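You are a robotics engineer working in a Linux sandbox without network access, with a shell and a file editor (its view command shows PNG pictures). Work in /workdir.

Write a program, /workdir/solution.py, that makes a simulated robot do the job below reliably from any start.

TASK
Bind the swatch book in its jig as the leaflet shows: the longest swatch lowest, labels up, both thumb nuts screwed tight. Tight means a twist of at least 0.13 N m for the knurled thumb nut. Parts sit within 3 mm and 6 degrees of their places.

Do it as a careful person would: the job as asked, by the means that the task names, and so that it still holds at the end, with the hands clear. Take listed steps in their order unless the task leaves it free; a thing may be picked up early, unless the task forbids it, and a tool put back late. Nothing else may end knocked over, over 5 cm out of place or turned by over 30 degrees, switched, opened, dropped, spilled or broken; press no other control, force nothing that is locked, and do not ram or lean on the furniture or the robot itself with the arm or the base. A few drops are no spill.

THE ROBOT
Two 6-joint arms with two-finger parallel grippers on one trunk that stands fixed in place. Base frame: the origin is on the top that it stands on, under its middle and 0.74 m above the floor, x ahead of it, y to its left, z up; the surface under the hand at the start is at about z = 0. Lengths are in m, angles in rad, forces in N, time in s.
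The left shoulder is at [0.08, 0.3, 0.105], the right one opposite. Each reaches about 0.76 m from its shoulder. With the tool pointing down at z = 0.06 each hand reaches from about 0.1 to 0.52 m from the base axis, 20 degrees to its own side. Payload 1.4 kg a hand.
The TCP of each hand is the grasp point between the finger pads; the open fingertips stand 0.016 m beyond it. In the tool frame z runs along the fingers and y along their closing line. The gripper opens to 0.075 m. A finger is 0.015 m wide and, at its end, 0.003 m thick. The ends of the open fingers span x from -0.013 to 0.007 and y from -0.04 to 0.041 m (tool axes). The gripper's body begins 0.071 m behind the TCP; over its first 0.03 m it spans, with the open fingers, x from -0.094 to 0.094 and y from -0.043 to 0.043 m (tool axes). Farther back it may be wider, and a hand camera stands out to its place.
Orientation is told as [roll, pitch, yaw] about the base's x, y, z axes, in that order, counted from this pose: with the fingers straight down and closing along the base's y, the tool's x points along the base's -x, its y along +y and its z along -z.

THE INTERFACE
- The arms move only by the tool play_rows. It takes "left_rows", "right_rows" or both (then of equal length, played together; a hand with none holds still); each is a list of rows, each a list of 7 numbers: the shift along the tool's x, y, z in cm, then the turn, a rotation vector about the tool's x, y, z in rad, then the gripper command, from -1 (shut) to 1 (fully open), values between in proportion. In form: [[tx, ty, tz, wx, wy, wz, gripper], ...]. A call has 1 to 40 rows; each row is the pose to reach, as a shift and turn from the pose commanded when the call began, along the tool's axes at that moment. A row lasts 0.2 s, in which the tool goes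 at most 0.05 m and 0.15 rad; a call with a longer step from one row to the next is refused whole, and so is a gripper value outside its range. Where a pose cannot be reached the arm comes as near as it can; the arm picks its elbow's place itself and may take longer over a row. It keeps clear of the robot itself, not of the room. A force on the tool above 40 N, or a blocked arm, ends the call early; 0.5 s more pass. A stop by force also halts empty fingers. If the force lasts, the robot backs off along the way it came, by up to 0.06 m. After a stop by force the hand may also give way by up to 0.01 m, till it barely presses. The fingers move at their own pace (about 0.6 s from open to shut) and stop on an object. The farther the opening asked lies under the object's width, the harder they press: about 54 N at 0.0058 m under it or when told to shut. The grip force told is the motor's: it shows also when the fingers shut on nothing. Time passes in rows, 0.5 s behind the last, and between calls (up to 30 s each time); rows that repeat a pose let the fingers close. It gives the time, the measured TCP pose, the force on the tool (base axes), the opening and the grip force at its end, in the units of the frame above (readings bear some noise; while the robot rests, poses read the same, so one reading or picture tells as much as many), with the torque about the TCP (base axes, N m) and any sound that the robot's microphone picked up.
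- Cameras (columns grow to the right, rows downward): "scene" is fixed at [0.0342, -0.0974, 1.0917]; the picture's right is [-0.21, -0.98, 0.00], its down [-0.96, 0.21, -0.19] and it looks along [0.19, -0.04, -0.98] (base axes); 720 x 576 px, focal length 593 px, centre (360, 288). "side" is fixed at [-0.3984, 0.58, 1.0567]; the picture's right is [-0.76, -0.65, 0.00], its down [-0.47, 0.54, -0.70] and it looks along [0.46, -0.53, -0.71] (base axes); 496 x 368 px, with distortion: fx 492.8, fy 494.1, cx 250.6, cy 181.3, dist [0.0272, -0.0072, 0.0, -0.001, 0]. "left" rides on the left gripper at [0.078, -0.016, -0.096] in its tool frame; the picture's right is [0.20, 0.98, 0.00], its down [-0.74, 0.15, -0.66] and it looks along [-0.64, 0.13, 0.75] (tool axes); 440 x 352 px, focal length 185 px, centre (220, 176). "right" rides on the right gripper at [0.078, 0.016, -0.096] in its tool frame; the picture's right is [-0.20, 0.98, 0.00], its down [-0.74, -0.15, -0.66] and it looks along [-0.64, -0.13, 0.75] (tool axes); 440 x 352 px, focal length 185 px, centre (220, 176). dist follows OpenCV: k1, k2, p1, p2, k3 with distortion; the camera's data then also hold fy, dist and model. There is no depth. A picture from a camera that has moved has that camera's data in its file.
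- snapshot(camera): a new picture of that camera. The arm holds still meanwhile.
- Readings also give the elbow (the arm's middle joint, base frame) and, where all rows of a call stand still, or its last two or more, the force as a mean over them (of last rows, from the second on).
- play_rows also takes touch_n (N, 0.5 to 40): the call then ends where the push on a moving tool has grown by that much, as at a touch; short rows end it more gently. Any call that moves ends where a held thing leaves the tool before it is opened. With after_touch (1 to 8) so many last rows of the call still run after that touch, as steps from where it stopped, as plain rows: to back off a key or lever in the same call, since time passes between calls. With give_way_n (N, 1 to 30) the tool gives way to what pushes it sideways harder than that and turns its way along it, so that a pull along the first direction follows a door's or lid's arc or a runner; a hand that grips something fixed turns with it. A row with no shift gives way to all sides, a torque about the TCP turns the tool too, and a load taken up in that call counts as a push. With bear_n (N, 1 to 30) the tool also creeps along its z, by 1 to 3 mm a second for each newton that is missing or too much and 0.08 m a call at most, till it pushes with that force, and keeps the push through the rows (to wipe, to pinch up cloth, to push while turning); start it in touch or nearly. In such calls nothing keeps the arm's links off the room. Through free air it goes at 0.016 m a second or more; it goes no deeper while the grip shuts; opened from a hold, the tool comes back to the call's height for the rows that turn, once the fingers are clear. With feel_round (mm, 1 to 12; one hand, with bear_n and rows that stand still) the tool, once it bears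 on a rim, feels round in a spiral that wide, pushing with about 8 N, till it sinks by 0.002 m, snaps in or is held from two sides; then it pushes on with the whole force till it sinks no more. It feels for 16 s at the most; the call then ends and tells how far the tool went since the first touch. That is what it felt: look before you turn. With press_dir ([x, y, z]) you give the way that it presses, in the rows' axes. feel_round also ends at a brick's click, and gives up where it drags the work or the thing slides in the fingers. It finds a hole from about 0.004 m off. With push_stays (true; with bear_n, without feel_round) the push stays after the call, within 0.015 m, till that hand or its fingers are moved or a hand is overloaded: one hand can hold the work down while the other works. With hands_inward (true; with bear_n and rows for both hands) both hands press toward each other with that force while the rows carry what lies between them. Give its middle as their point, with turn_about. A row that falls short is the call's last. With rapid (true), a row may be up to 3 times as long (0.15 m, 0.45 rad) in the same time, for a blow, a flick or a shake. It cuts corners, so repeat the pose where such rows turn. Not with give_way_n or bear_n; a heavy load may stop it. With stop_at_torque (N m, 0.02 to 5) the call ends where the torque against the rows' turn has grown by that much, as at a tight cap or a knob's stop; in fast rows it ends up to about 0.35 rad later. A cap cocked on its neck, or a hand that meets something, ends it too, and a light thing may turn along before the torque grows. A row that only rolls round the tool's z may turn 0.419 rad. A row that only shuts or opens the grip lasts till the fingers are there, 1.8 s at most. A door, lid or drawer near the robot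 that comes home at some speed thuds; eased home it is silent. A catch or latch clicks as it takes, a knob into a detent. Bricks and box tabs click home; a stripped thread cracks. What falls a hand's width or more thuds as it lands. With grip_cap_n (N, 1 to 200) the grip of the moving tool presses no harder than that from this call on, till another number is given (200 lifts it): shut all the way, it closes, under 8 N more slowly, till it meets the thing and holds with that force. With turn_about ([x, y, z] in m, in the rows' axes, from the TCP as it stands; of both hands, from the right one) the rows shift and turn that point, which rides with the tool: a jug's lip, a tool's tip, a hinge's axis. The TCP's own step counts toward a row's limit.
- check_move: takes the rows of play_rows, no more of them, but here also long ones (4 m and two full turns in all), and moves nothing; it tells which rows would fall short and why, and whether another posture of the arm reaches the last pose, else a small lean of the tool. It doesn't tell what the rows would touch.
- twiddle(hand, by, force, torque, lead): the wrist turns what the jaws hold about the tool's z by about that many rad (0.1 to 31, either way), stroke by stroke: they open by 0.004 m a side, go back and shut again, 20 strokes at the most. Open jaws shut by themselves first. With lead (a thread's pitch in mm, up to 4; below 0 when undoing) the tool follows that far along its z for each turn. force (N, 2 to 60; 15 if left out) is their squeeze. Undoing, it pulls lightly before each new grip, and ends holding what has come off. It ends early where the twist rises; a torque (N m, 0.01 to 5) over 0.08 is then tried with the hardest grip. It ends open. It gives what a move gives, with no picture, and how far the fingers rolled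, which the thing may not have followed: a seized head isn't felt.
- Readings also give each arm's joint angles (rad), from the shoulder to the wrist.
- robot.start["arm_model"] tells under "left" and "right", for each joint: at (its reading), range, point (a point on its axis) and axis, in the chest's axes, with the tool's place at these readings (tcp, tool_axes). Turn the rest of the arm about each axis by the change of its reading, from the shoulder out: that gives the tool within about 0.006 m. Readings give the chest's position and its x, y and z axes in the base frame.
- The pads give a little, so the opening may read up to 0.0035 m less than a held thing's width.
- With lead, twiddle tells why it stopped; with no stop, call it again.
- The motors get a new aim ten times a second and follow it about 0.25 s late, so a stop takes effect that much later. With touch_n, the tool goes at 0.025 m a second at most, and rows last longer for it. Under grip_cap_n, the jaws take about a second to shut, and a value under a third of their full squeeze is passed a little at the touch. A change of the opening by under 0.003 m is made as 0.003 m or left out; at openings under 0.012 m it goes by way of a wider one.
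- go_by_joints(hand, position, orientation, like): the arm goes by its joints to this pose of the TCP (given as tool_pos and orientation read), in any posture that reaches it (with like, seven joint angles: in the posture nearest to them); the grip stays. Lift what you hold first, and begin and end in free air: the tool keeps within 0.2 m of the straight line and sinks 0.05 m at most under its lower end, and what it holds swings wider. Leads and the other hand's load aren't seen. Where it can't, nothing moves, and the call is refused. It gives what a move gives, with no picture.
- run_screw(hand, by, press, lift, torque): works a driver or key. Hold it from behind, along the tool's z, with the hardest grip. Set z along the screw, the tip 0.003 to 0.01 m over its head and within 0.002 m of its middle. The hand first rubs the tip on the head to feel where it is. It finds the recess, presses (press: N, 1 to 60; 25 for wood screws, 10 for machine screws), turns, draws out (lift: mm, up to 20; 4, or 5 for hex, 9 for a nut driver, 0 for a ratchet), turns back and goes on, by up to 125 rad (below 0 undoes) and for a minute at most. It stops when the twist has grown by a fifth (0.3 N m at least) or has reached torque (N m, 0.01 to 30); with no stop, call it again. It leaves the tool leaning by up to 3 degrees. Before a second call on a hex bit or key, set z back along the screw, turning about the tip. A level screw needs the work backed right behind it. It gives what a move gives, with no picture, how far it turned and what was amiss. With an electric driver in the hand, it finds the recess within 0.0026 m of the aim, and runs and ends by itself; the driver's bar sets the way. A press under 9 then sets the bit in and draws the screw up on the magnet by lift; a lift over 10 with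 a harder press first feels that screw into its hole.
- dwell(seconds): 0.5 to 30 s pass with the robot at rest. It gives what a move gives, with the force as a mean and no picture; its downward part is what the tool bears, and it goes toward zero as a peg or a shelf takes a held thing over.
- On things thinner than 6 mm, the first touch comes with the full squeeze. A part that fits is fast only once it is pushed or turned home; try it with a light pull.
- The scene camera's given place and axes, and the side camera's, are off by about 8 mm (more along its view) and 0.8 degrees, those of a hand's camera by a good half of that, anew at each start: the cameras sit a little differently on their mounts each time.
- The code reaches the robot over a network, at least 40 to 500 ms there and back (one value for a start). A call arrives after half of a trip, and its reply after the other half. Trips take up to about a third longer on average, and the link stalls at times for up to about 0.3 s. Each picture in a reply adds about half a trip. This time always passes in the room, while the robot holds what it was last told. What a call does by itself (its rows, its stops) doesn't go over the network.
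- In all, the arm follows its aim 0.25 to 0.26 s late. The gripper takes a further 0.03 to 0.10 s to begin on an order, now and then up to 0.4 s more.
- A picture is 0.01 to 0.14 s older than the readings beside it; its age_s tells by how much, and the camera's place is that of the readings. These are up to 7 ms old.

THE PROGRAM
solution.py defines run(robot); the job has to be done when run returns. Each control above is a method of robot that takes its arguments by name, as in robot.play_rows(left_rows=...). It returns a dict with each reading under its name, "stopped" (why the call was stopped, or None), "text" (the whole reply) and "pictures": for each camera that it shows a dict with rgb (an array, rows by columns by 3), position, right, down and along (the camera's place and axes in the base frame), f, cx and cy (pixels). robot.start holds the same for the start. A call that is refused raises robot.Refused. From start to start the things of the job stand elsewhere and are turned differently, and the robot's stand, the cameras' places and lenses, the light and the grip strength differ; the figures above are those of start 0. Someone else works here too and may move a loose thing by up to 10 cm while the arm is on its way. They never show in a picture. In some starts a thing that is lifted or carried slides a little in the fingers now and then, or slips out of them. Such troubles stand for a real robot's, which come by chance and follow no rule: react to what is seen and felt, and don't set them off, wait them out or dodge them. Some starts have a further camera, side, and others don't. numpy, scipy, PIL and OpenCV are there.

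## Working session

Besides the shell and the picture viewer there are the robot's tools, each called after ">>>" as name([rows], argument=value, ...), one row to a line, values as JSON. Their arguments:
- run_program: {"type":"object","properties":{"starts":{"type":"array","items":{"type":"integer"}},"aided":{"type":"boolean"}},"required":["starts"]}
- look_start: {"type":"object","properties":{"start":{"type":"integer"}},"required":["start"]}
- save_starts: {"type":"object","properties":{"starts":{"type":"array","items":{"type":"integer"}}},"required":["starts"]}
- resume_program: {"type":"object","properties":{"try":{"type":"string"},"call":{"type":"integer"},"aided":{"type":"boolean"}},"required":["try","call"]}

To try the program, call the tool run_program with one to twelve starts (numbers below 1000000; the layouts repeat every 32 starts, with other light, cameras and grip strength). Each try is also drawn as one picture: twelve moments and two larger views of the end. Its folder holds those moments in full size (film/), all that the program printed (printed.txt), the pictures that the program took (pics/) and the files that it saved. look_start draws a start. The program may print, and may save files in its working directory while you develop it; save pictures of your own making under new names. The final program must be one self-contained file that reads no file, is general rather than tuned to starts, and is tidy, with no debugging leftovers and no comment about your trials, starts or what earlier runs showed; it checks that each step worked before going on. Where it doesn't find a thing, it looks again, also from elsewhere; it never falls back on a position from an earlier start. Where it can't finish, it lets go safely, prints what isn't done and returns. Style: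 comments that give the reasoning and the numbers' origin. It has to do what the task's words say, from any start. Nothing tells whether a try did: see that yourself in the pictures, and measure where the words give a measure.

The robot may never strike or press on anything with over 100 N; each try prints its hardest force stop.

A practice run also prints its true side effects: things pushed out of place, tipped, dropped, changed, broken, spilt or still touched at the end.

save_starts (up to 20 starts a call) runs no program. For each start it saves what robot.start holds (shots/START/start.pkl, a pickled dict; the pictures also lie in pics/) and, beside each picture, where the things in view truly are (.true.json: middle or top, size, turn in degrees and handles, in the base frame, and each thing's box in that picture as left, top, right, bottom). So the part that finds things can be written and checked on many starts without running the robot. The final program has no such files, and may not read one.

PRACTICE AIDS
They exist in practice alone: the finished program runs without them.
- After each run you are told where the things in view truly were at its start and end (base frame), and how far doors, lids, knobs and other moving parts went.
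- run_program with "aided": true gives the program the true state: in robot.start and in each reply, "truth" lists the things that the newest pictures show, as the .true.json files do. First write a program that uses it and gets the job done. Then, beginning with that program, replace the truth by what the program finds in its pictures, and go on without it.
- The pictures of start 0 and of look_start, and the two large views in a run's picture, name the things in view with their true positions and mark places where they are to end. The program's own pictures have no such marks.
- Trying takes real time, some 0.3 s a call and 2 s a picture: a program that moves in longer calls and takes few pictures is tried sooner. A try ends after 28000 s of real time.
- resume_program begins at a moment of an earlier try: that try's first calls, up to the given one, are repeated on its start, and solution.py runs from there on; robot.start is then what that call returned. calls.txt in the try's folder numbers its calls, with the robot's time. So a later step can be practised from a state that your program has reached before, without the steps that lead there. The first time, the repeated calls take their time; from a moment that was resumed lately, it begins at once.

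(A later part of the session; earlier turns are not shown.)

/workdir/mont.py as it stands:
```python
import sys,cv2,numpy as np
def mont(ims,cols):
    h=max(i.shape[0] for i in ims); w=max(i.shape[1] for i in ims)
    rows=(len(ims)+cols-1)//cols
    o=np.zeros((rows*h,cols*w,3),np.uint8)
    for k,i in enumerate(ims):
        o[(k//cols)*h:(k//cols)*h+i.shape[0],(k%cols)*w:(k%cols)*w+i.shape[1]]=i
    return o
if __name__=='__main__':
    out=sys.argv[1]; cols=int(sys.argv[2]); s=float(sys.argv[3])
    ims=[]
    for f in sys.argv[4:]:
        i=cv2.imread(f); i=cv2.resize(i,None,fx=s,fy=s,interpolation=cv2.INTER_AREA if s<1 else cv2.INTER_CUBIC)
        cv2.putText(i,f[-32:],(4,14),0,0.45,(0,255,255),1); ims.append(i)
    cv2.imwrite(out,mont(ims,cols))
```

View /workdir/v/a.png

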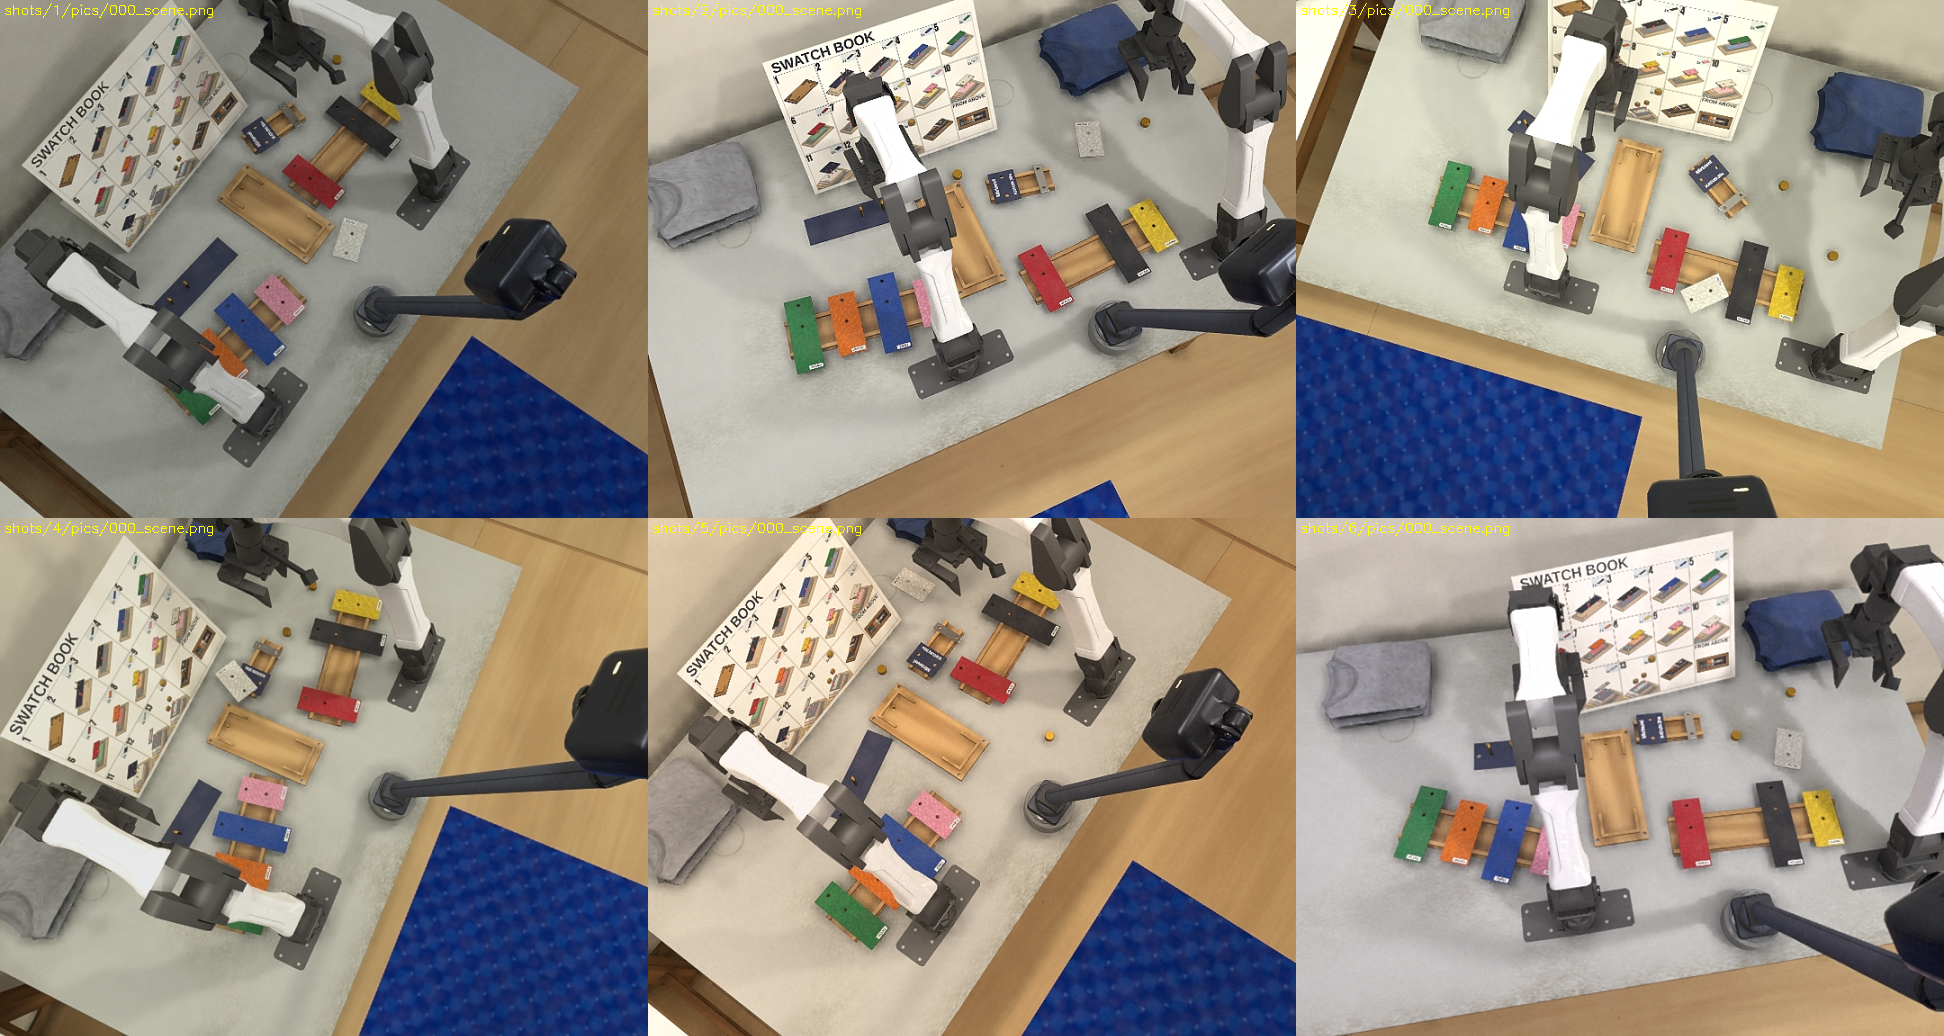

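View /workdir/v/b.png

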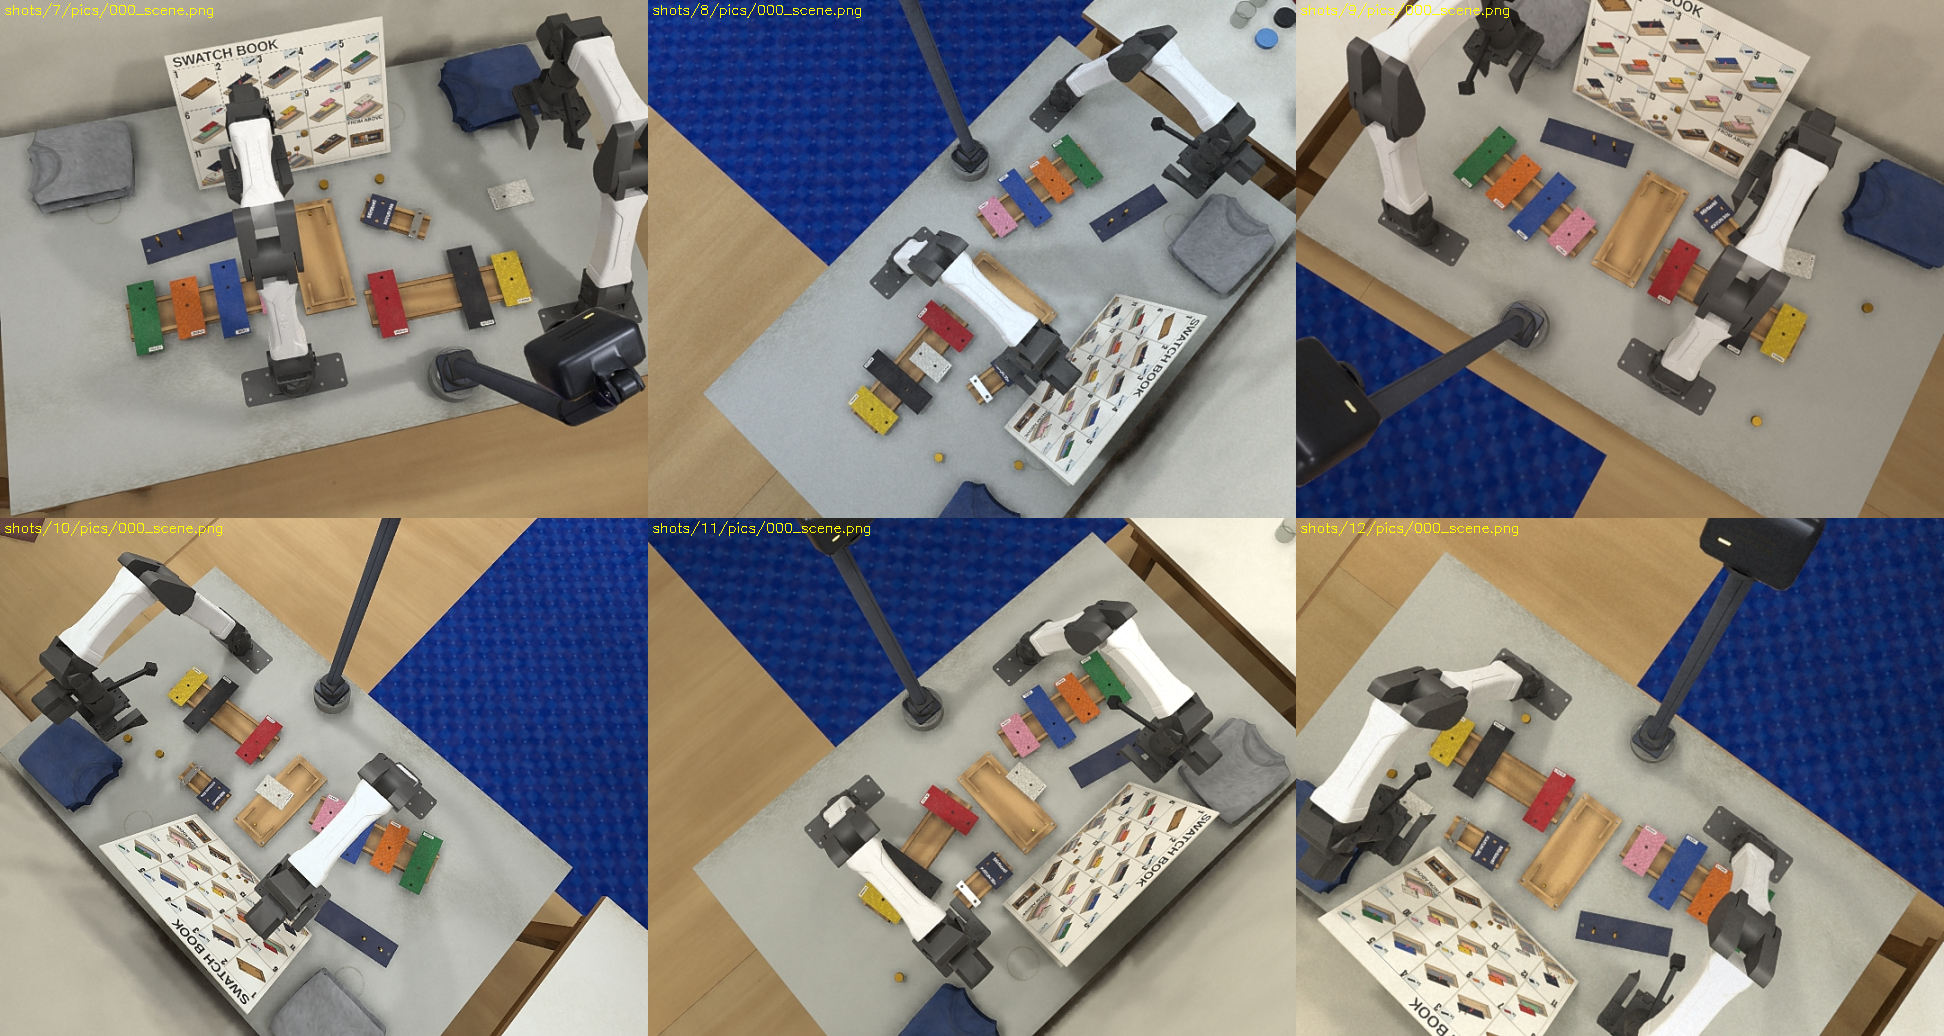

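```bash
cd /workdir; cat > ortho.py <<'E'
import pickle,cv2,numpy as np,sys
from mont import mont
def ortho(p,z=0.012,res=0.002,x0=-0.05,x1=0.7,y0=-0.75,y1=0.75):
    ys=np.arange(y1,y0,-res); xs=np.arange(x1,x0,-res)
    X,Y=np.meshgrid(xs,ys,indexing='ij')
    P=np.stack([X,Y,np.full_like(X,z)],-1)-p['position']
    d=P@p['along']; u=p['f']*(P@p['right'])/d+p['cx']; v=p['f']*(P@p['down'])/d+p['cy']
    return cv2.remap(p['rgb'][...,::-1],(u-0.5).astype(np.float32),(v-0.5).astype(np.float32),cv2.INTER_LINEAR)
if __name__=='__main__':
    ims=[]
    for s in map(int,sys.argv[2:]):
        d=pickle.load(open(f'shots/{s}/start.pkl','rb'))
        i=ortho(d['pictures']['scene'],res=0.0024).copy(); cv2.putText(i,f"{s} {list(d['pictures'])}",(4,14),0,0.45,(0,255,255),1); ims.append(i)
    cv2.imwrite(sys.argv[1],mont(ims,3))
E
python3 ortho.py v/a.png 13 14 15 16 17 18 19 20 21;python3 ortho.py v/b.png 22 23 24 25 26 27 28 29 30 31
python3 - <<'E'
import json,pickle
for s in range(10,32):
    T={}
    seen=[]
    for c in ['scene','left','right','side']:
        try: d=json.load(open(f'shots/{s}/pics/000_{c}.true.json'))
        except: continue
        for t in d['things']:
            k=(t['name'],tuple(t['centre']))
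            if k not in seen: seen.append(k); T[k]=t
    print(s, '; '.join(f"{k[0].replace(' swatch card','').replace('knurled thumb ','')} {int(t['centre'][0]*1000)},{int(t['centre'][1]*1000)},{int(t['centre'][2]*1000)} {int(t['yaw'])}"+(f" t{t['tilt']}" if t['tilt'] else '') for k,t in T.items() if any(w in k[0] for w in ['white','nut','board','jig','green','yellow','header','leaflet'])))
E
```

```text
10 back board 408,460,25 11; green 177,466,14 -74; yellow 251,-308,14 -84; white 299,77,12 -174; header card 410,-35,14 -86; nut 433,-222,7 30; nut 463,-317,7 -86; binding leaflet 576,176,133 -91
11 back board 389,260,25 -13; green 240,385,14 -98; yellow 281,-363,14 -77; white 296,69,9 96 t12; header card 400,-130,14 -90; nut 428,-339,7 92; nut 432,-449,7 162
12 back board 372,198,25 -154; green 186,382,14 -86; yellow 262,-358,14 -85; white 435,-344,2 2; header card 404,-140,14 -84; nut 128,-255,7 152; nut 402,-419,7 72
13 back board 372,98,25 -7; green 213,295,14 -89; yellow 214,-461,14 -88; white 377,-418,2 36; header card 362,-215,14 -90; nut 99,-524,7 99; nut 293,-283,7 166
14 back board 322,75,25 -138; green 113,133,14 -54; yellow 466,-546,14 -67; white 532,-296,2 40; header card 523,-201,14 -43; nut 456,-134,7 -81; nut 679,-321,7 -137
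15 back board 404,420,25 171; green 263,575,14 -90; yellow 272,-183,14 -84; white 127,143,2 -177; header card 403,68,14 -94; nut 38,-108,7 -130; nut 439,-276,7 119; binding leaflet 588,274,133 -85
16 back board 404,138,25 -17; green 224,296,14 -86; yellow 216,-468,14 -80; white 361,-525,12 -106 t14; header card 399,-209,14 -107; nut 468,-195,7 171; nut 350,-504,7 41
17 back board 424,477,25 5; green 217,605,14 -89; yellow 183,-166,14 -95; white 354,-185,2 14; header card 327,-2,14 -90; nut 521,-32,7 -163; nut 461,-193,7 176; binding leaflet 596,249,133 -92
18 back board 397,96,25 -18; green 133,153,14 -79; yellow 227,-600,14 -96; white 297,-169,12 -46; header card 396,-348,14 -78; nut 255,-264,7 -13; nut 427,-538,7 -22; binding leaflet 605,-208,133 -92
19 back board 432,400,25 -9; green 272,599,14 -98; yellow 142,-149,14 -98; white 317,203,12 -53; header card 382,23,14 -124; nut 285,-236,7 34; nut 299,-154,7 -22; binding leaflet 601,181,133 -93
20 back board 384,283,25 179; green 224,337,14 -80; yellow 235,-461,14 -89; white 304,-81,12 -75; header card 359,-192,14 -96; nut 355,-449,7 130; nut 382,-113,7 63
21 back board 398,-14,25 -3; green 220,158,14 -110; yellow 180,-593,14 -97; white 368,-543,2 -12; header card 410,-334,14 -104; nut 282,-679,7 136; nut 461,-562,7 89; binding leaflet 578,-273,133 -89
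22 back board 492,62,25 92; green 213,171,14 -101; yellow 267,-556,14 -86; white 420,-540,2 122; header card 398,-327,14 -92; nut 460,-224,7 121; nut 94,-458,7 23; binding leaflet 612,-226,133 -90
23 back board 420,339,25 13; green 263,408,14 -95; yellow 247,-394,14 -91; white 383,-129,17 102; header card 400,-130,14 -90; nut 138,-213,7 -91; nut 474,-259,7 -58
24 back board 410,400,25 7; green 190,577,14 -92; yellow 189,-168,14 -80; white 397,-204,2 138; header card 363,-2,14 -118; nut 341,125,7 79; nut 538,-82,7 -15; binding leaflet 601,206,133 -89
25 back board 364,114,25 0; green 257,284,14 -97; yellow 192,-468,14 -91; white 337,-298,17 157; header card 373,-294,14 -112; nut 398,-450,7 -151; nut 417,-507,7 -82; binding leaflet 564,-134,133 -87
26 back board 412,269,25 -6; green 197,392,14 -77; yellow 231,-367,14 -89; white 128,-473,2 65; header card 413,-156,14 -78; nut 330,-164,7 111; nut 445,-449,7 117
27 back board 398,420,25 -3; green 261,558,14 -89; yellow 191,-185,14 -81; white 325,-90,9 -169 t8; header card 323,54,14 -92; nut 391,-225,7 162; nut 500,-83,7 -156; binding leaflet 573,230,133 -84
28 back board 406,297,25 174; green 198,476,14 -74; yellow 241,-292,14 -97; white 407,-177,2 99; header card 403,-17,14 -80; nut 384,-240,7 -7; nut 352,-314,7 112; binding leaflet 607,175,133 -91
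29 back board 397,431,25 -94; green 187,569,14 -92; yellow 194,-206,14 -90; white 365,-204,2 -128; header card 343,63,14 -53; nut 355,-81,7 150; nut 405,-111,7 -64; binding leaflet 560,136,133 -91
30 back board 377,263,25 -1; green 222,413,14 -86; yellow 255,-373,14 -86; white 327,9,12 21; header card 393,-136,14 -81; nut 410,-313,7 -132; nut 328,-443,7 -20
31 back board 375,267,25 5; green 216,384,14 -94; yellow 270,-363,14 -80; white 292,10,12 -112; header card 403,-134,14 -88; nut 402,-291,7 -71; nut 433,-342,7 118
```

View /workdir/v/a.png

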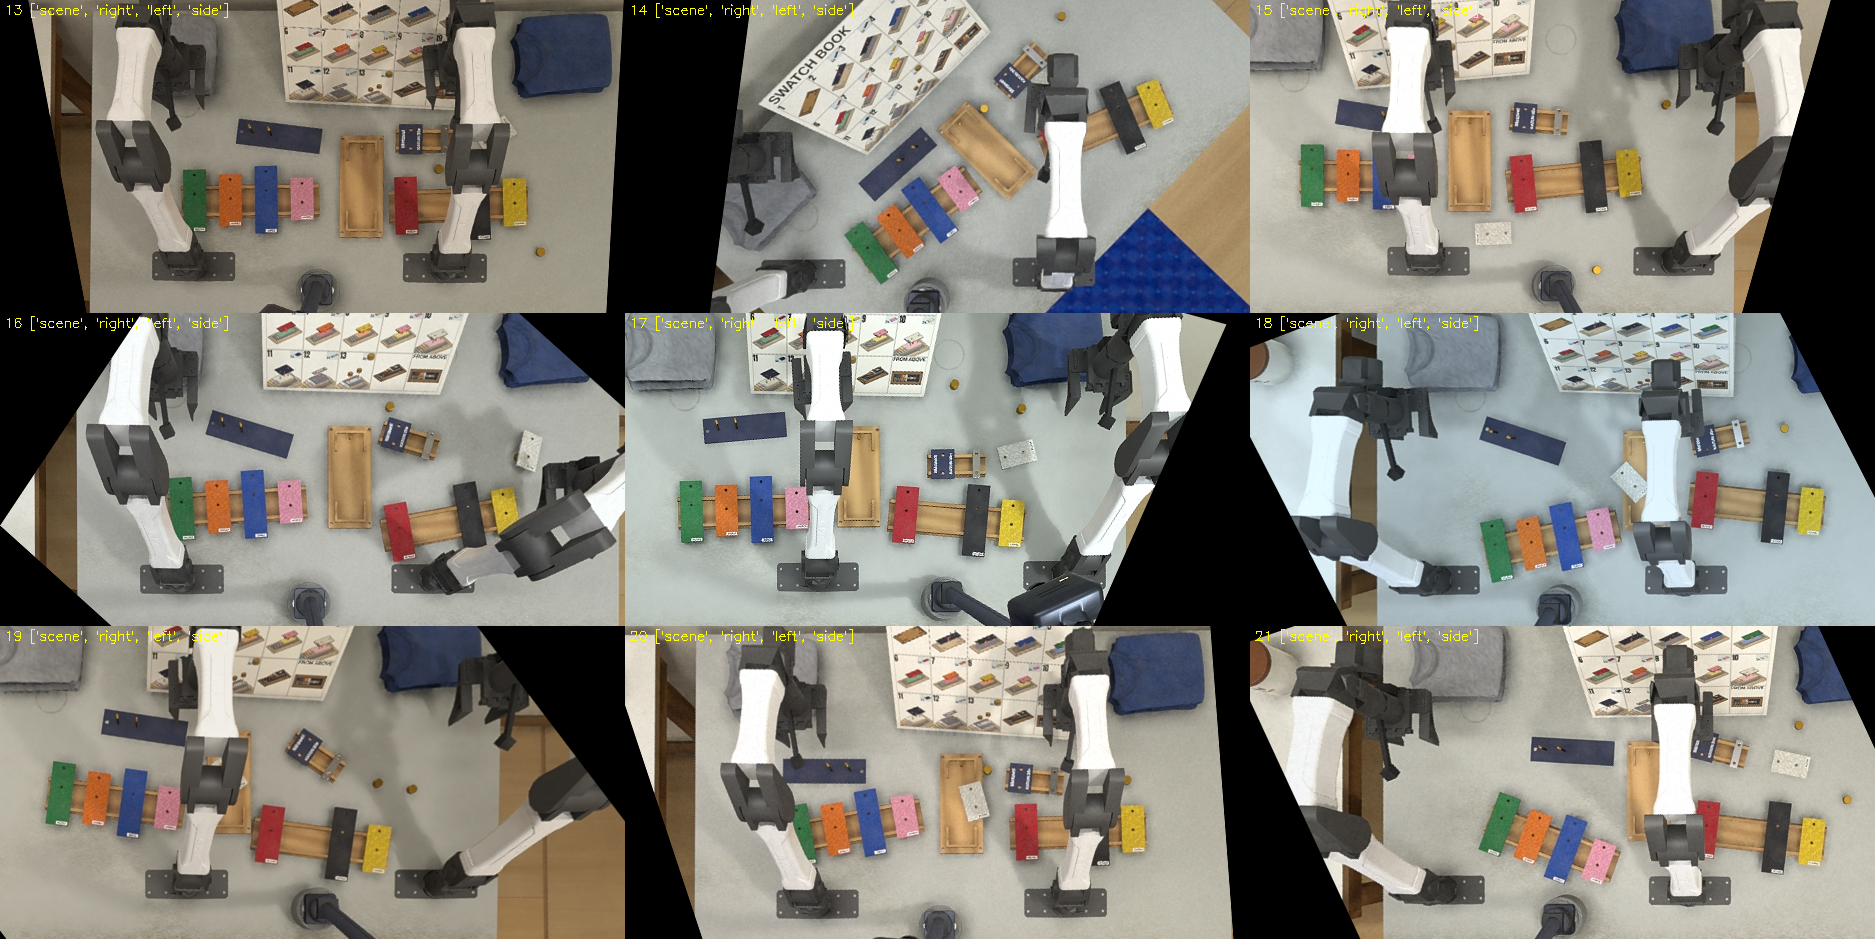

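View /workdir/v/b.png

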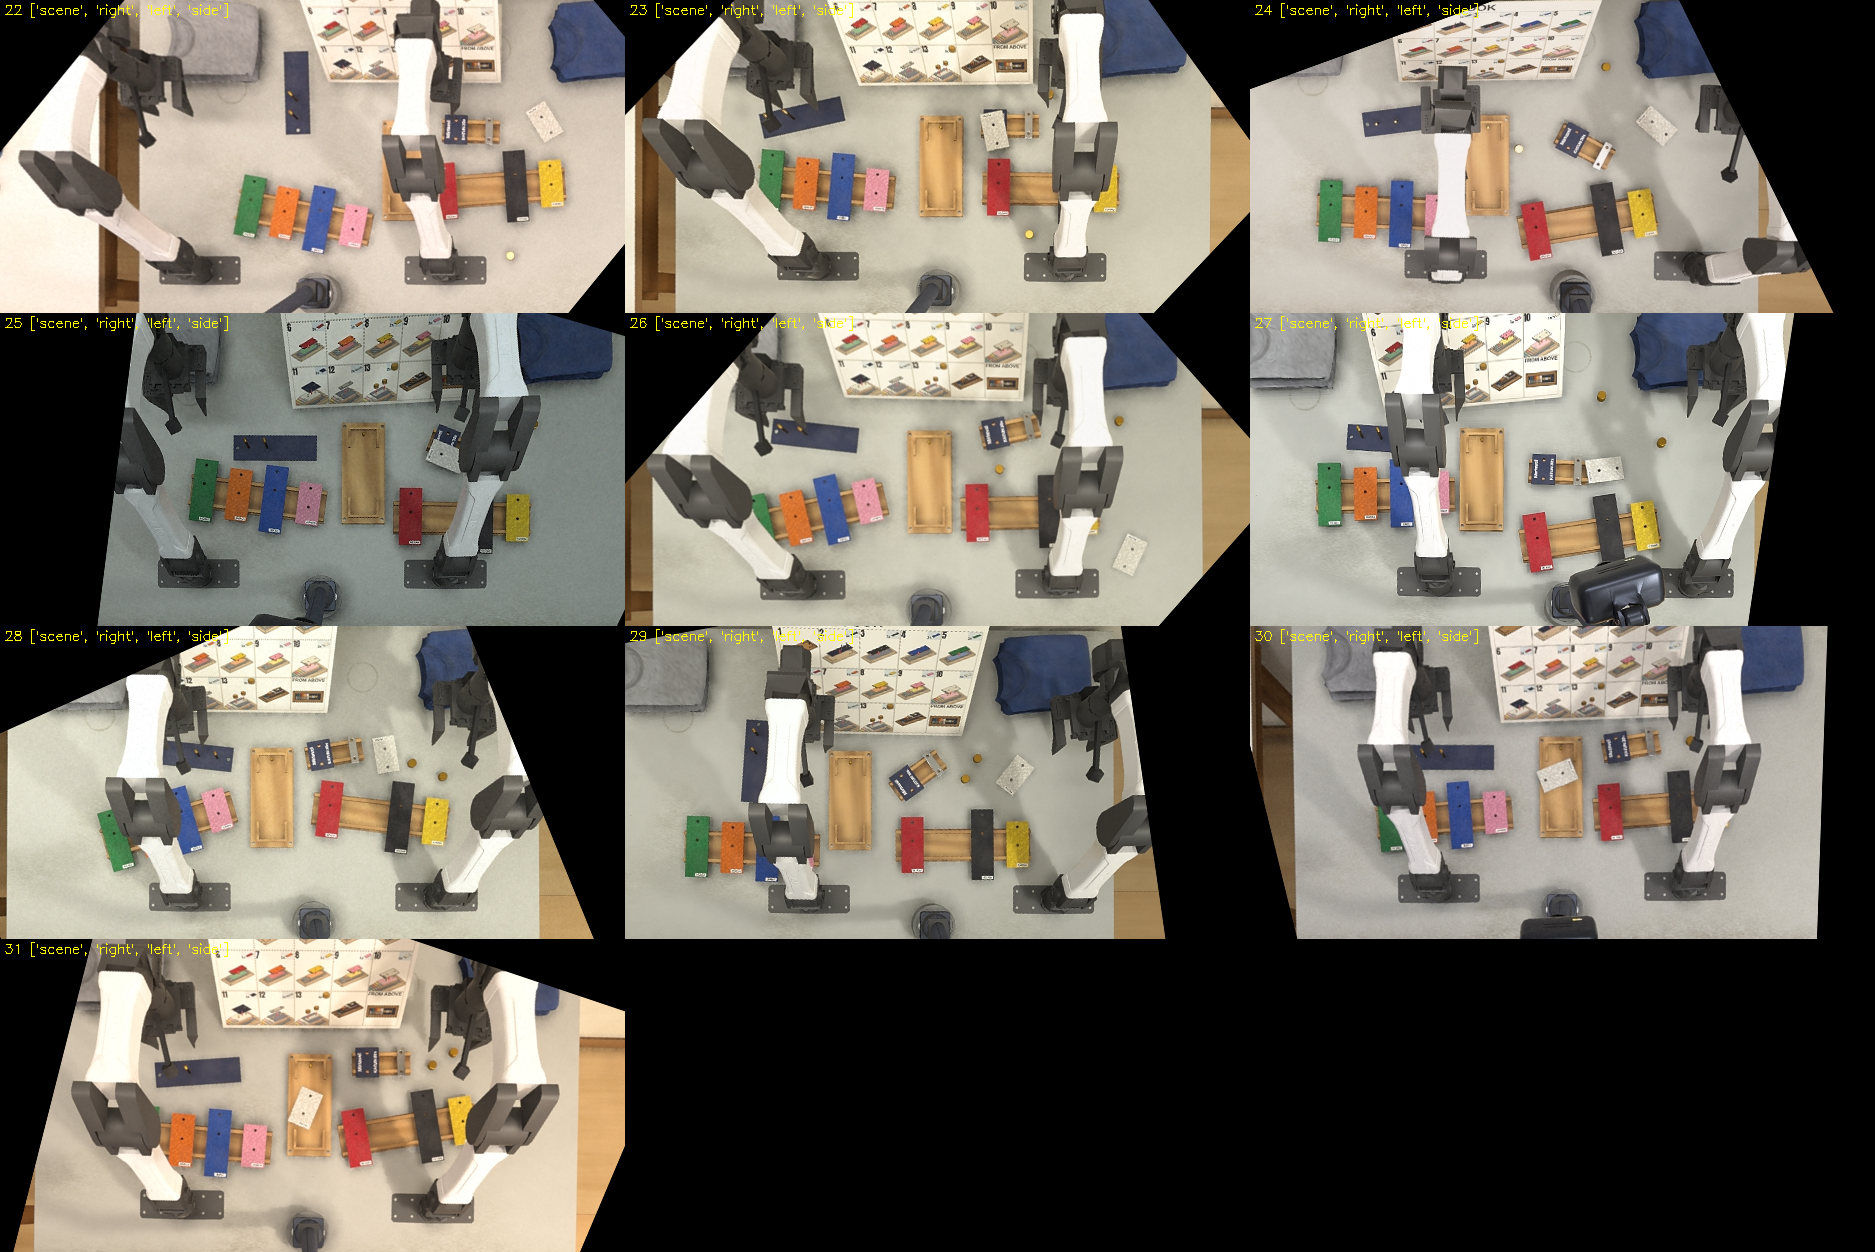

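```bash
cd /workdir; cat > solution.py <<'E'
import numpy as np, time, pickle
from scipy.spatial.transform import Rotation as Rot
R0=np.diag([-1.,1.,-1.])
def Rof(o): return Rot.from_euler('xyz',o).as_matrix()@R0
def run(robot):
    log=[]
    def rec(tag,r):
        log.append((tag,r))
        print(tag, r['t'], r['stopped'], list(r.get('pictures',{})), 'L',r['left_tool_pos'],r['left_orientation'],r['left_ft_force'],'R',r['right_tool_pos'],r['right_orientation'],r['right_ft_force'])
        return r
    print([a for a in dir(robot) if not a.startswith('_')])
    print(robot.start['truth'])
    r=rec('go',robot.go_by_joints(hand='left',position=[0.36,0.22,0.10],orientation=[0,0,0]))
    print(r['text']); print(r.keys())
    r=rec('snap',robot.snapshot(camera='left')); print(r['text'])
    r=rec('rows',robot.play_rows(left_rows=[[0,0,1,0,0,0,1]]*2)); print(r['text'])
    r=rec('rows',robot.play_rows(left_rows=[[0,0,0,0,0,0,1]]*2))
    try:
        r=robot.check_move(left_rows=[[0,-50,0,0,0,0,1]]); print(r)
    except Exception as e: print(e)
    r=rec('go',robot.go_by_joints(hand='left',position=[0.42,0.25,0.07],orientation=[0,0,-1.57]))
    r=rec('snap',robot.snapshot(camera='left'))
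    r=rec('go',robot.go_by_joints(hand='left',position=[0.42,0.21,0.07],orientation=[0,0,-1.57]))
    r=rec('snap',robot.snapshot(camera='left'))
    r=rec('go',robot.go_by_joints(hand='left',position=[0.25,0.10,0.05],orientation=[0,0,-0.35]))
    r=rec('snap',robot.snapshot(camera='left'))
    r=rec('go',robot.go_by_joints(hand='left',position=[0.25,0.35,0.15],orientation=[0,0,-0.35]))
    r=rec('go',robot.go_by_joints(hand='right',position=[0.38,-0.08,0.06],orientation=[0,0,0]))
    r=rec('snap',robot.snapshot(camera='right'))
    r=rec('go',robot.go_by_joints(hand='right',position=[0.30,-0.08,0.10],orientation=[0,0,0]))
    r=rec('snap',robot.snapshot(camera='right'))
    r=rec('go',robot.go_by_joints(hand='right',position=[0.43,-0.322,0.04],orientation=[0,0,0]))
    r=rec('snap',robot.snapshot(camera='right'))
    r=rec('go',robot.go_by_joints(hand='right',position=[0.40,-0.42,0.12],orientation=[0,0,0]))
    r=rec('go',robot.go_by_joints(hand='right',position=[0.35,-0.1,0.16],orientation=[0,-0.9,0]))
    r=rec('snap',robot.snapshot(camera='right'))
    r=rec('go',robot.go_by_joints(hand='right',position=[0.2,-0.6,0.2],orientation=[0,0,-1]))
    r=rec('snap',robot.snapshot(camera='scene'))
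    pickle.dump(log,open('log.pkl','wb'))
E
```

```text
(no output)
```

>>> run_program(starts=[0], aided=true)

```text
start 0: the program crashed; ended at 2 s after 2 calls; force stops 0; side effects: none; picture: runs/003_start0/film.png
truly, at the start (base frame, m): back board middle [0.405, 0.19, 0.025], turned -1.0 degrees; black swatch card middle [0.18, -0.411, 0.014], turned -99.0 degrees; blue swatch card middle [0.22, 0.095, 0.014], turned -110.0 degrees; green swatch card middle [0.278, 0.255, 0.014], turned -110.0 degrees; red swatch card middle [0.206, -0.243, 0.014], turned -99.0 degrees; orange swatch card middle [0.249, 0.175, 0.014], turned -110.0 degrees; yellow swatch card middle [0.167, -0.495, 0.014], turned -99.0 degrees; pink swatch card middle [0.191, 0.015, 0.014], turned -110.0 degrees; white swatch card middle [0.391, -0.45, 0.002], turned 123.0 degrees; header card middle [0.364, -0.257, 0.014], turned -87.0 degrees; binding strip middle [0.368, -0.337, 0.014], turned -87.0 degrees; knurled thumb nut middle [0.433, -0.322, 0.007], turned -139.0 degrees; ribbed rest middle [0.365, -0.292, 0.006], turned -87.0 degrees; folded grey t-shirt middle [0.613, 0.36, 0.031], turned -3.0 degrees; folded grey t-shirt middle [0.603, 0.362, 0.01], turned -2.0 degrees; binding leaflet middle [0.573, -0.108, 0.133], turned -92.0 degrees
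truly, at the end (base frame, m): back board middle [0.405, 0.19, 0.025], turned -1.0 degrees; black swatch card middle [0.18, -0.411, 0.014], turned -99.0 degrees; blue swatch card middle [0.22, 0.095, 0.014], turned -110.0 degrees; green swatch card middle [0.278, 0.255, 0.014], turned -110.0 degrees; red swatch card middle [0.206, -0.243, 0.014], turned -99.0 degrees; orange swatch card middle [0.249, 0.175, 0.014], turned -110.0 degrees; yellow swatch card middle [0.167, -0.495, 0.014], turned -99.0 degrees; pink swatch card middle [0.191, 0.015, 0.014], turned -110.0 degrees; white swatch card middle [0.391, -0.45, 0.002], turned 123.0 degrees; header card middle [0.364, -0.257, 0.014], turned -87.0 degrees; binding strip middle [0.368, -0.337, 0.014], turned -87.0 degrees; knurled thumb nut middle [0.433, -0.322, 0.007], turned -139.0 degrees; ribbed rest middle [0.365, -0.292, 0.006], turned -87.0 degrees; ribbed rest middle [0.234, 0.133, 0.006], turned -110.0 degrees; binding leaflet middle [0.573, -0.108, 0.133], turned -92.0 degrees; ribbed rest middle [0.187, -0.366, 0.006], turned -99.0 degrees
foot_top_z': [0.0, 0.013]}, {'name': 'ribbed rest', 'centre': [0.365, -0.292, 0.006], 'size': [0.14, 0.056, 0.012], 'yaw': -87.0, 'tilt': 0, 'foot_top_z': [0.0, 0.012]}, {'name': 'folded grey t-shirt', 'centre': [0.613, 0.36, 0.031], 'size': [0.189, 0.229, 0.021], 'yaw': -3.0, 'tilt': 0, 'foot_top_z': [0.018, 0.043]}, {'name': 'folded grey t-shirt', 'centre': [0.603, 0.362, 0.01], 'size': [0.189, 0.229, 0.021], 'yaw': -2.0, 'tilt': 0, 'foot_top_z': [-0.002, 0.022]}, {'name': 'binding leaflet', 'centre': [0.573, -0.108, 0.133], 'size': [0.42, 0.193, 0.265], 'yaw': -92.0, 'tilt': 0, 'foot_top_z': [0.0, 0.265]}]
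go 1.1 None [] L [0.3558, 0.2184, 0.0967] [-0.008, 0.049, -0.037] [7.4, -2.9, 2.2] R [0.4003, -0.2914, 0.122] [0.023, 0.003, -0.009] [-0.3, 0.2, -0.4]
t: 1.1
left_tool_pos: [0.3558, 0.2184, 0.0967]
left_orientation: [-0.008, 0.049, -0.037]
left_ft_force: [7.4, -2.9, 2.2]
left_wrist_torque: [-0.06, 0.13, -0.07]
left_opening: 0.0749
left_grasp_force: 0.1
left_joint angles: [0.232, 0.346, 0.0, 1.541, 1.302, 1.553, 0.194]
left_elbow: [0.1669, 0.2749, 0.353]
right_tool_pos: [0.4003, -0.2914, 0.122]
right_orientation: [0.023, 0.003, -0.009]
right_ft_force: [-0.3, 0.2, -0.4]
right_wrist_torque: [-0.02, 0.02, 0.04]
right_opening: 0.0749
right_grasp_force: 0.0
right_joint angles: [0.012, 0.445, 0.0, 1.29, 1.408, 1.548, 0.021]
right_elbow: [0.1939, -0.2979, 0.3429]
chest position: [-0.0, 0.0002, 0.105]
chest axes: [[1.0, 0.0, 0.0], [0.0, 1.0, 0.0], [0.0, 0.0, 1.0]]
dict_keys(['stopped', 'text', 't', 'left_tool_pos', 'left_orientation', 'left_ft_force', 'left_wrist_torque', 'left_opening', 'left_grasp_force', 'left_joint angles', 'left_elbow', 'right_tool_pos', 'right_orientation', 'right_ft_force', 'right_wrist_torque', 'right_opening', 'right_grasp_force', 'right_joint angles', 'right_elbow', 'chest position', 'chest axes', 'truth', 'pictures'])
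Traceback (most recent call last):
  File "solution.py", line 15, in run
    r=rec('snap',robot.snapshot(camera='left')); print(r['text'])
  File "solution.py", line 9, in rec
    print(tag, r['t'], r['stopped'], list(r.get('pictures',{})), 'L',r['left_tool_pos'],r['left_orientation'],r['left_ft_force'],'R',r['right_tool_pos'],r['right_orientation'],r['right_ft_force'])
               ~^^^^^
KeyError: 't'
```

```bash
cd /workdir; python3 - <<'E'
s=open('solution.py').read()
s=s.replace("        print(tag, r['t']","        if 't' not in r: print(tag,r.keys(),r['text']); return r\n        print(tag, r['t']").replace("    print(robot.start['truth'])\n","").replace("    print(r['text']); print(r.keys())\n","").replace("; print(r['text'])","")
open('solution.py','w').write(s)
E
ls runs/*
```

```text
calls.txt
film
film.png
pics
printed.txt
solution.py
```

>>> run_program(starts=[0], aided=true)

```text
start 0: the program crashed; ended at 26 s after 22 calls; force stops 0; side effects: none; picture: runs/004_start0/film.png
truly, at the start (base frame, m): back board middle [0.405, 0.19, 0.025], turned -1.0 degrees; black swatch card middle [0.18, -0.411, 0.014], turned -99.0 degrees; blue swatch card middle [0.22, 0.095, 0.014], turned -110.0 degrees; green swatch card middle [0.278, 0.255, 0.014], turned -110.0 degrees; red swatch card middle [0.206, -0.243, 0.014], turned -99.0 degrees; orange swatch card middle [0.249, 0.175, 0.014], turned -110.0 degrees; yellow swatch card middle [0.167, -0.495, 0.014], turned -99.0 degrees; pink swatch card middle [0.191, 0.015, 0.014], turned -110.0 degrees; white swatch card middle [0.391, -0.45, 0.002], turned 123.0 degrees; header card middle [0.364, -0.257, 0.014], turned -87.0 degrees; binding strip middle [0.368, -0.337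, 0.014], turned -87.0 degrees; knurled thumb nut middle [0.433, -0.322, 0.007], turned -139.0 degrees; ribbed rest middle [0.365, -0.292, 0.006], turned -87.0 degrees; folded grey t-shirt middle [0.613, 0.36, 0.031], turned -3.0 degrees; folded grey t-shirt middle [0.603, 0.362, 0.01], turned -2.0 degrees; binding leaflet middle [0.573, -0.108, 0.133], turned -92.0 degrees
truly, at the end (base frame, m): back board middle [0.405, 0.19, 0.025], turned -1.0 degrees; black swatch card middle [0.18, -0.411, 0.014], turned -99.0 degrees; blue swatch card middle [0.22, 0.095, 0.014], turned -110.0 degrees; green swatch card middle [0.278, 0.255, 0.014], turned -110.0 degrees; red swatch card middle [0.206, -0.243, 0.014], turned -99.0 degrees; orange swatch card middle [0.249, 0.175, 0.014], turned -110.0 degrees; yellow swatch card middle [0.167, -0.495, 0.014], turned -99.0 degrees; pink swatch card middle [0.191, 0.015, 0.014], turned -110.0 degrees; white swatch card middle [0.391, -0.45, 0.002], turned 123.0 degrees; header card middle [0.364, -0.257, 0.014], turned -87.0 degrees; binding strip middle [0.368, -0.337, 0.014], turned -87.0 degrees; knurled thumb nut middle [0.433, -0.322, 0.007], turned -139.0 degrees; knurled thumb nut middle [0.537, -0.389, 0.007], turned -104.0 degrees; binding leaflet middle [0.573, -0.108, 0.133], turned -92.0 degrees; ribbed rest middle [0.365, -0.292, 0.006], turned -87.0 degrees; ribbed rest middle [0.234, 0.133, 0.006], turned -110.0 degrees
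03, -0.2914, 0.122] [0.023, 0.003, -0.009] [0.7, 0.9, 0.2]
snap dict_keys(['stopped', 'text', 'taken', 'truth', 'pictures']) taken
go 9.1 None [] L [0.4152, 0.2111, 0.0723] [-0.009, -0.014, -1.59] [-8.3, 2.9, -2.8] R [0.4003, -0.2914, 0.122] [0.023, 0.003, -0.009] [0.1, -0.5, -0.7]
snap dict_keys(['stopped', 'text', 'taken', 'truth', 'pictures']) taken
go 11.7 None [] L [0.2476, 0.1047, 0.0481] [-0.002, 0.038, -0.426] [5.0, -4.0, 1.8] R [0.4003, -0.2914, 0.122] [0.023, 0.003, -0.009] [0.8, 0.3, 0.7]
snap dict_keys(['stopped', 'text', 'taken', 'truth', 'pictures']) taken
go 14.3 None [] L [0.2529, 0.3475, 0.143] [-0.003, 0.002, -0.306] [-0.9, -1.2, -3.9] R [0.4003, -0.2913, 0.122] [0.023, 0.003, -0.009] [-0.8, -0.2, 0.0]
go 15.9 None [] L [0.2507, 0.349, 0.1435] [-0.009, 0.01, -0.339] [-0.5, -0.9, -3.5] R [0.3668, -0.0812, 0.0634] [0.004, 0.031, 0.061] [-7.9, -5.1, -1.9]
snap dict_keys(['stopped', 'text', 'taken', 'truth', 'pictures']) taken
go 18.1 None [] L [0.2509, 0.3489, 0.1438] [-0.009, 0.011, -0.34] [-1.0, -0.4, -3.0] R [0.3039, -0.0755, 0.1024] [0.025, -0.004, 0.024] [5.1, 3.8, 2.6]
snap dict_keys(['stopped', 'text', 'taken', 'truth', 'pictures']) taken
go 20.5 None [] L [0.251, 0.3489, 0.144] [-0.009, 0.009, -0.34] [-0.4, -0.6, -3.4] R [0.4194, -0.3225, 0.043] [0.003, 0.021, -0.059] [-8.9, -0.1, -0.7]
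snap dict_keys(['stopped', 'text', 'taken', 'truth', 'pictures']) taken
go 22.6 None [] L [0.2508, 0.349, 0.1442] [-0.009, 0.009, -0.34] [-0.4, -0.4, -2.9] R [0.4076, -0.4247, 0.1058] [-0.002, -0.014, -0.051] [-0.4, -0.4, -1.9]
go 24.6 None [] L [0.2508, 0.3491, 0.1444] [-0.007, 0.009, -0.34] [-0.3, -0.9, -2.9] R [0.3445, -0.1003, 0.1533] [-0.065, -0.838, 0.096] [3.4, 4.6, 3.2]
snap dict_keys(['stopped', 'text', 'taken', 'truth', 'pictures']) taken
Traceback (most recent call last):
  File "solution.py", line 36, in run
    r=rec('go',robot.go_by_joints(hand='right',position=[0.2,-0.6,0.2],orientation=[0,0,-1]))
               ~~~~~~~~~~~~~~~~~~^^^^^^^^^^^^^^^^^^^^^^^^^^^^^^^^^^^^^^^^^^^^^^^^^^^^^^^^^^^
Refused: it found no way there; nothing moved
```

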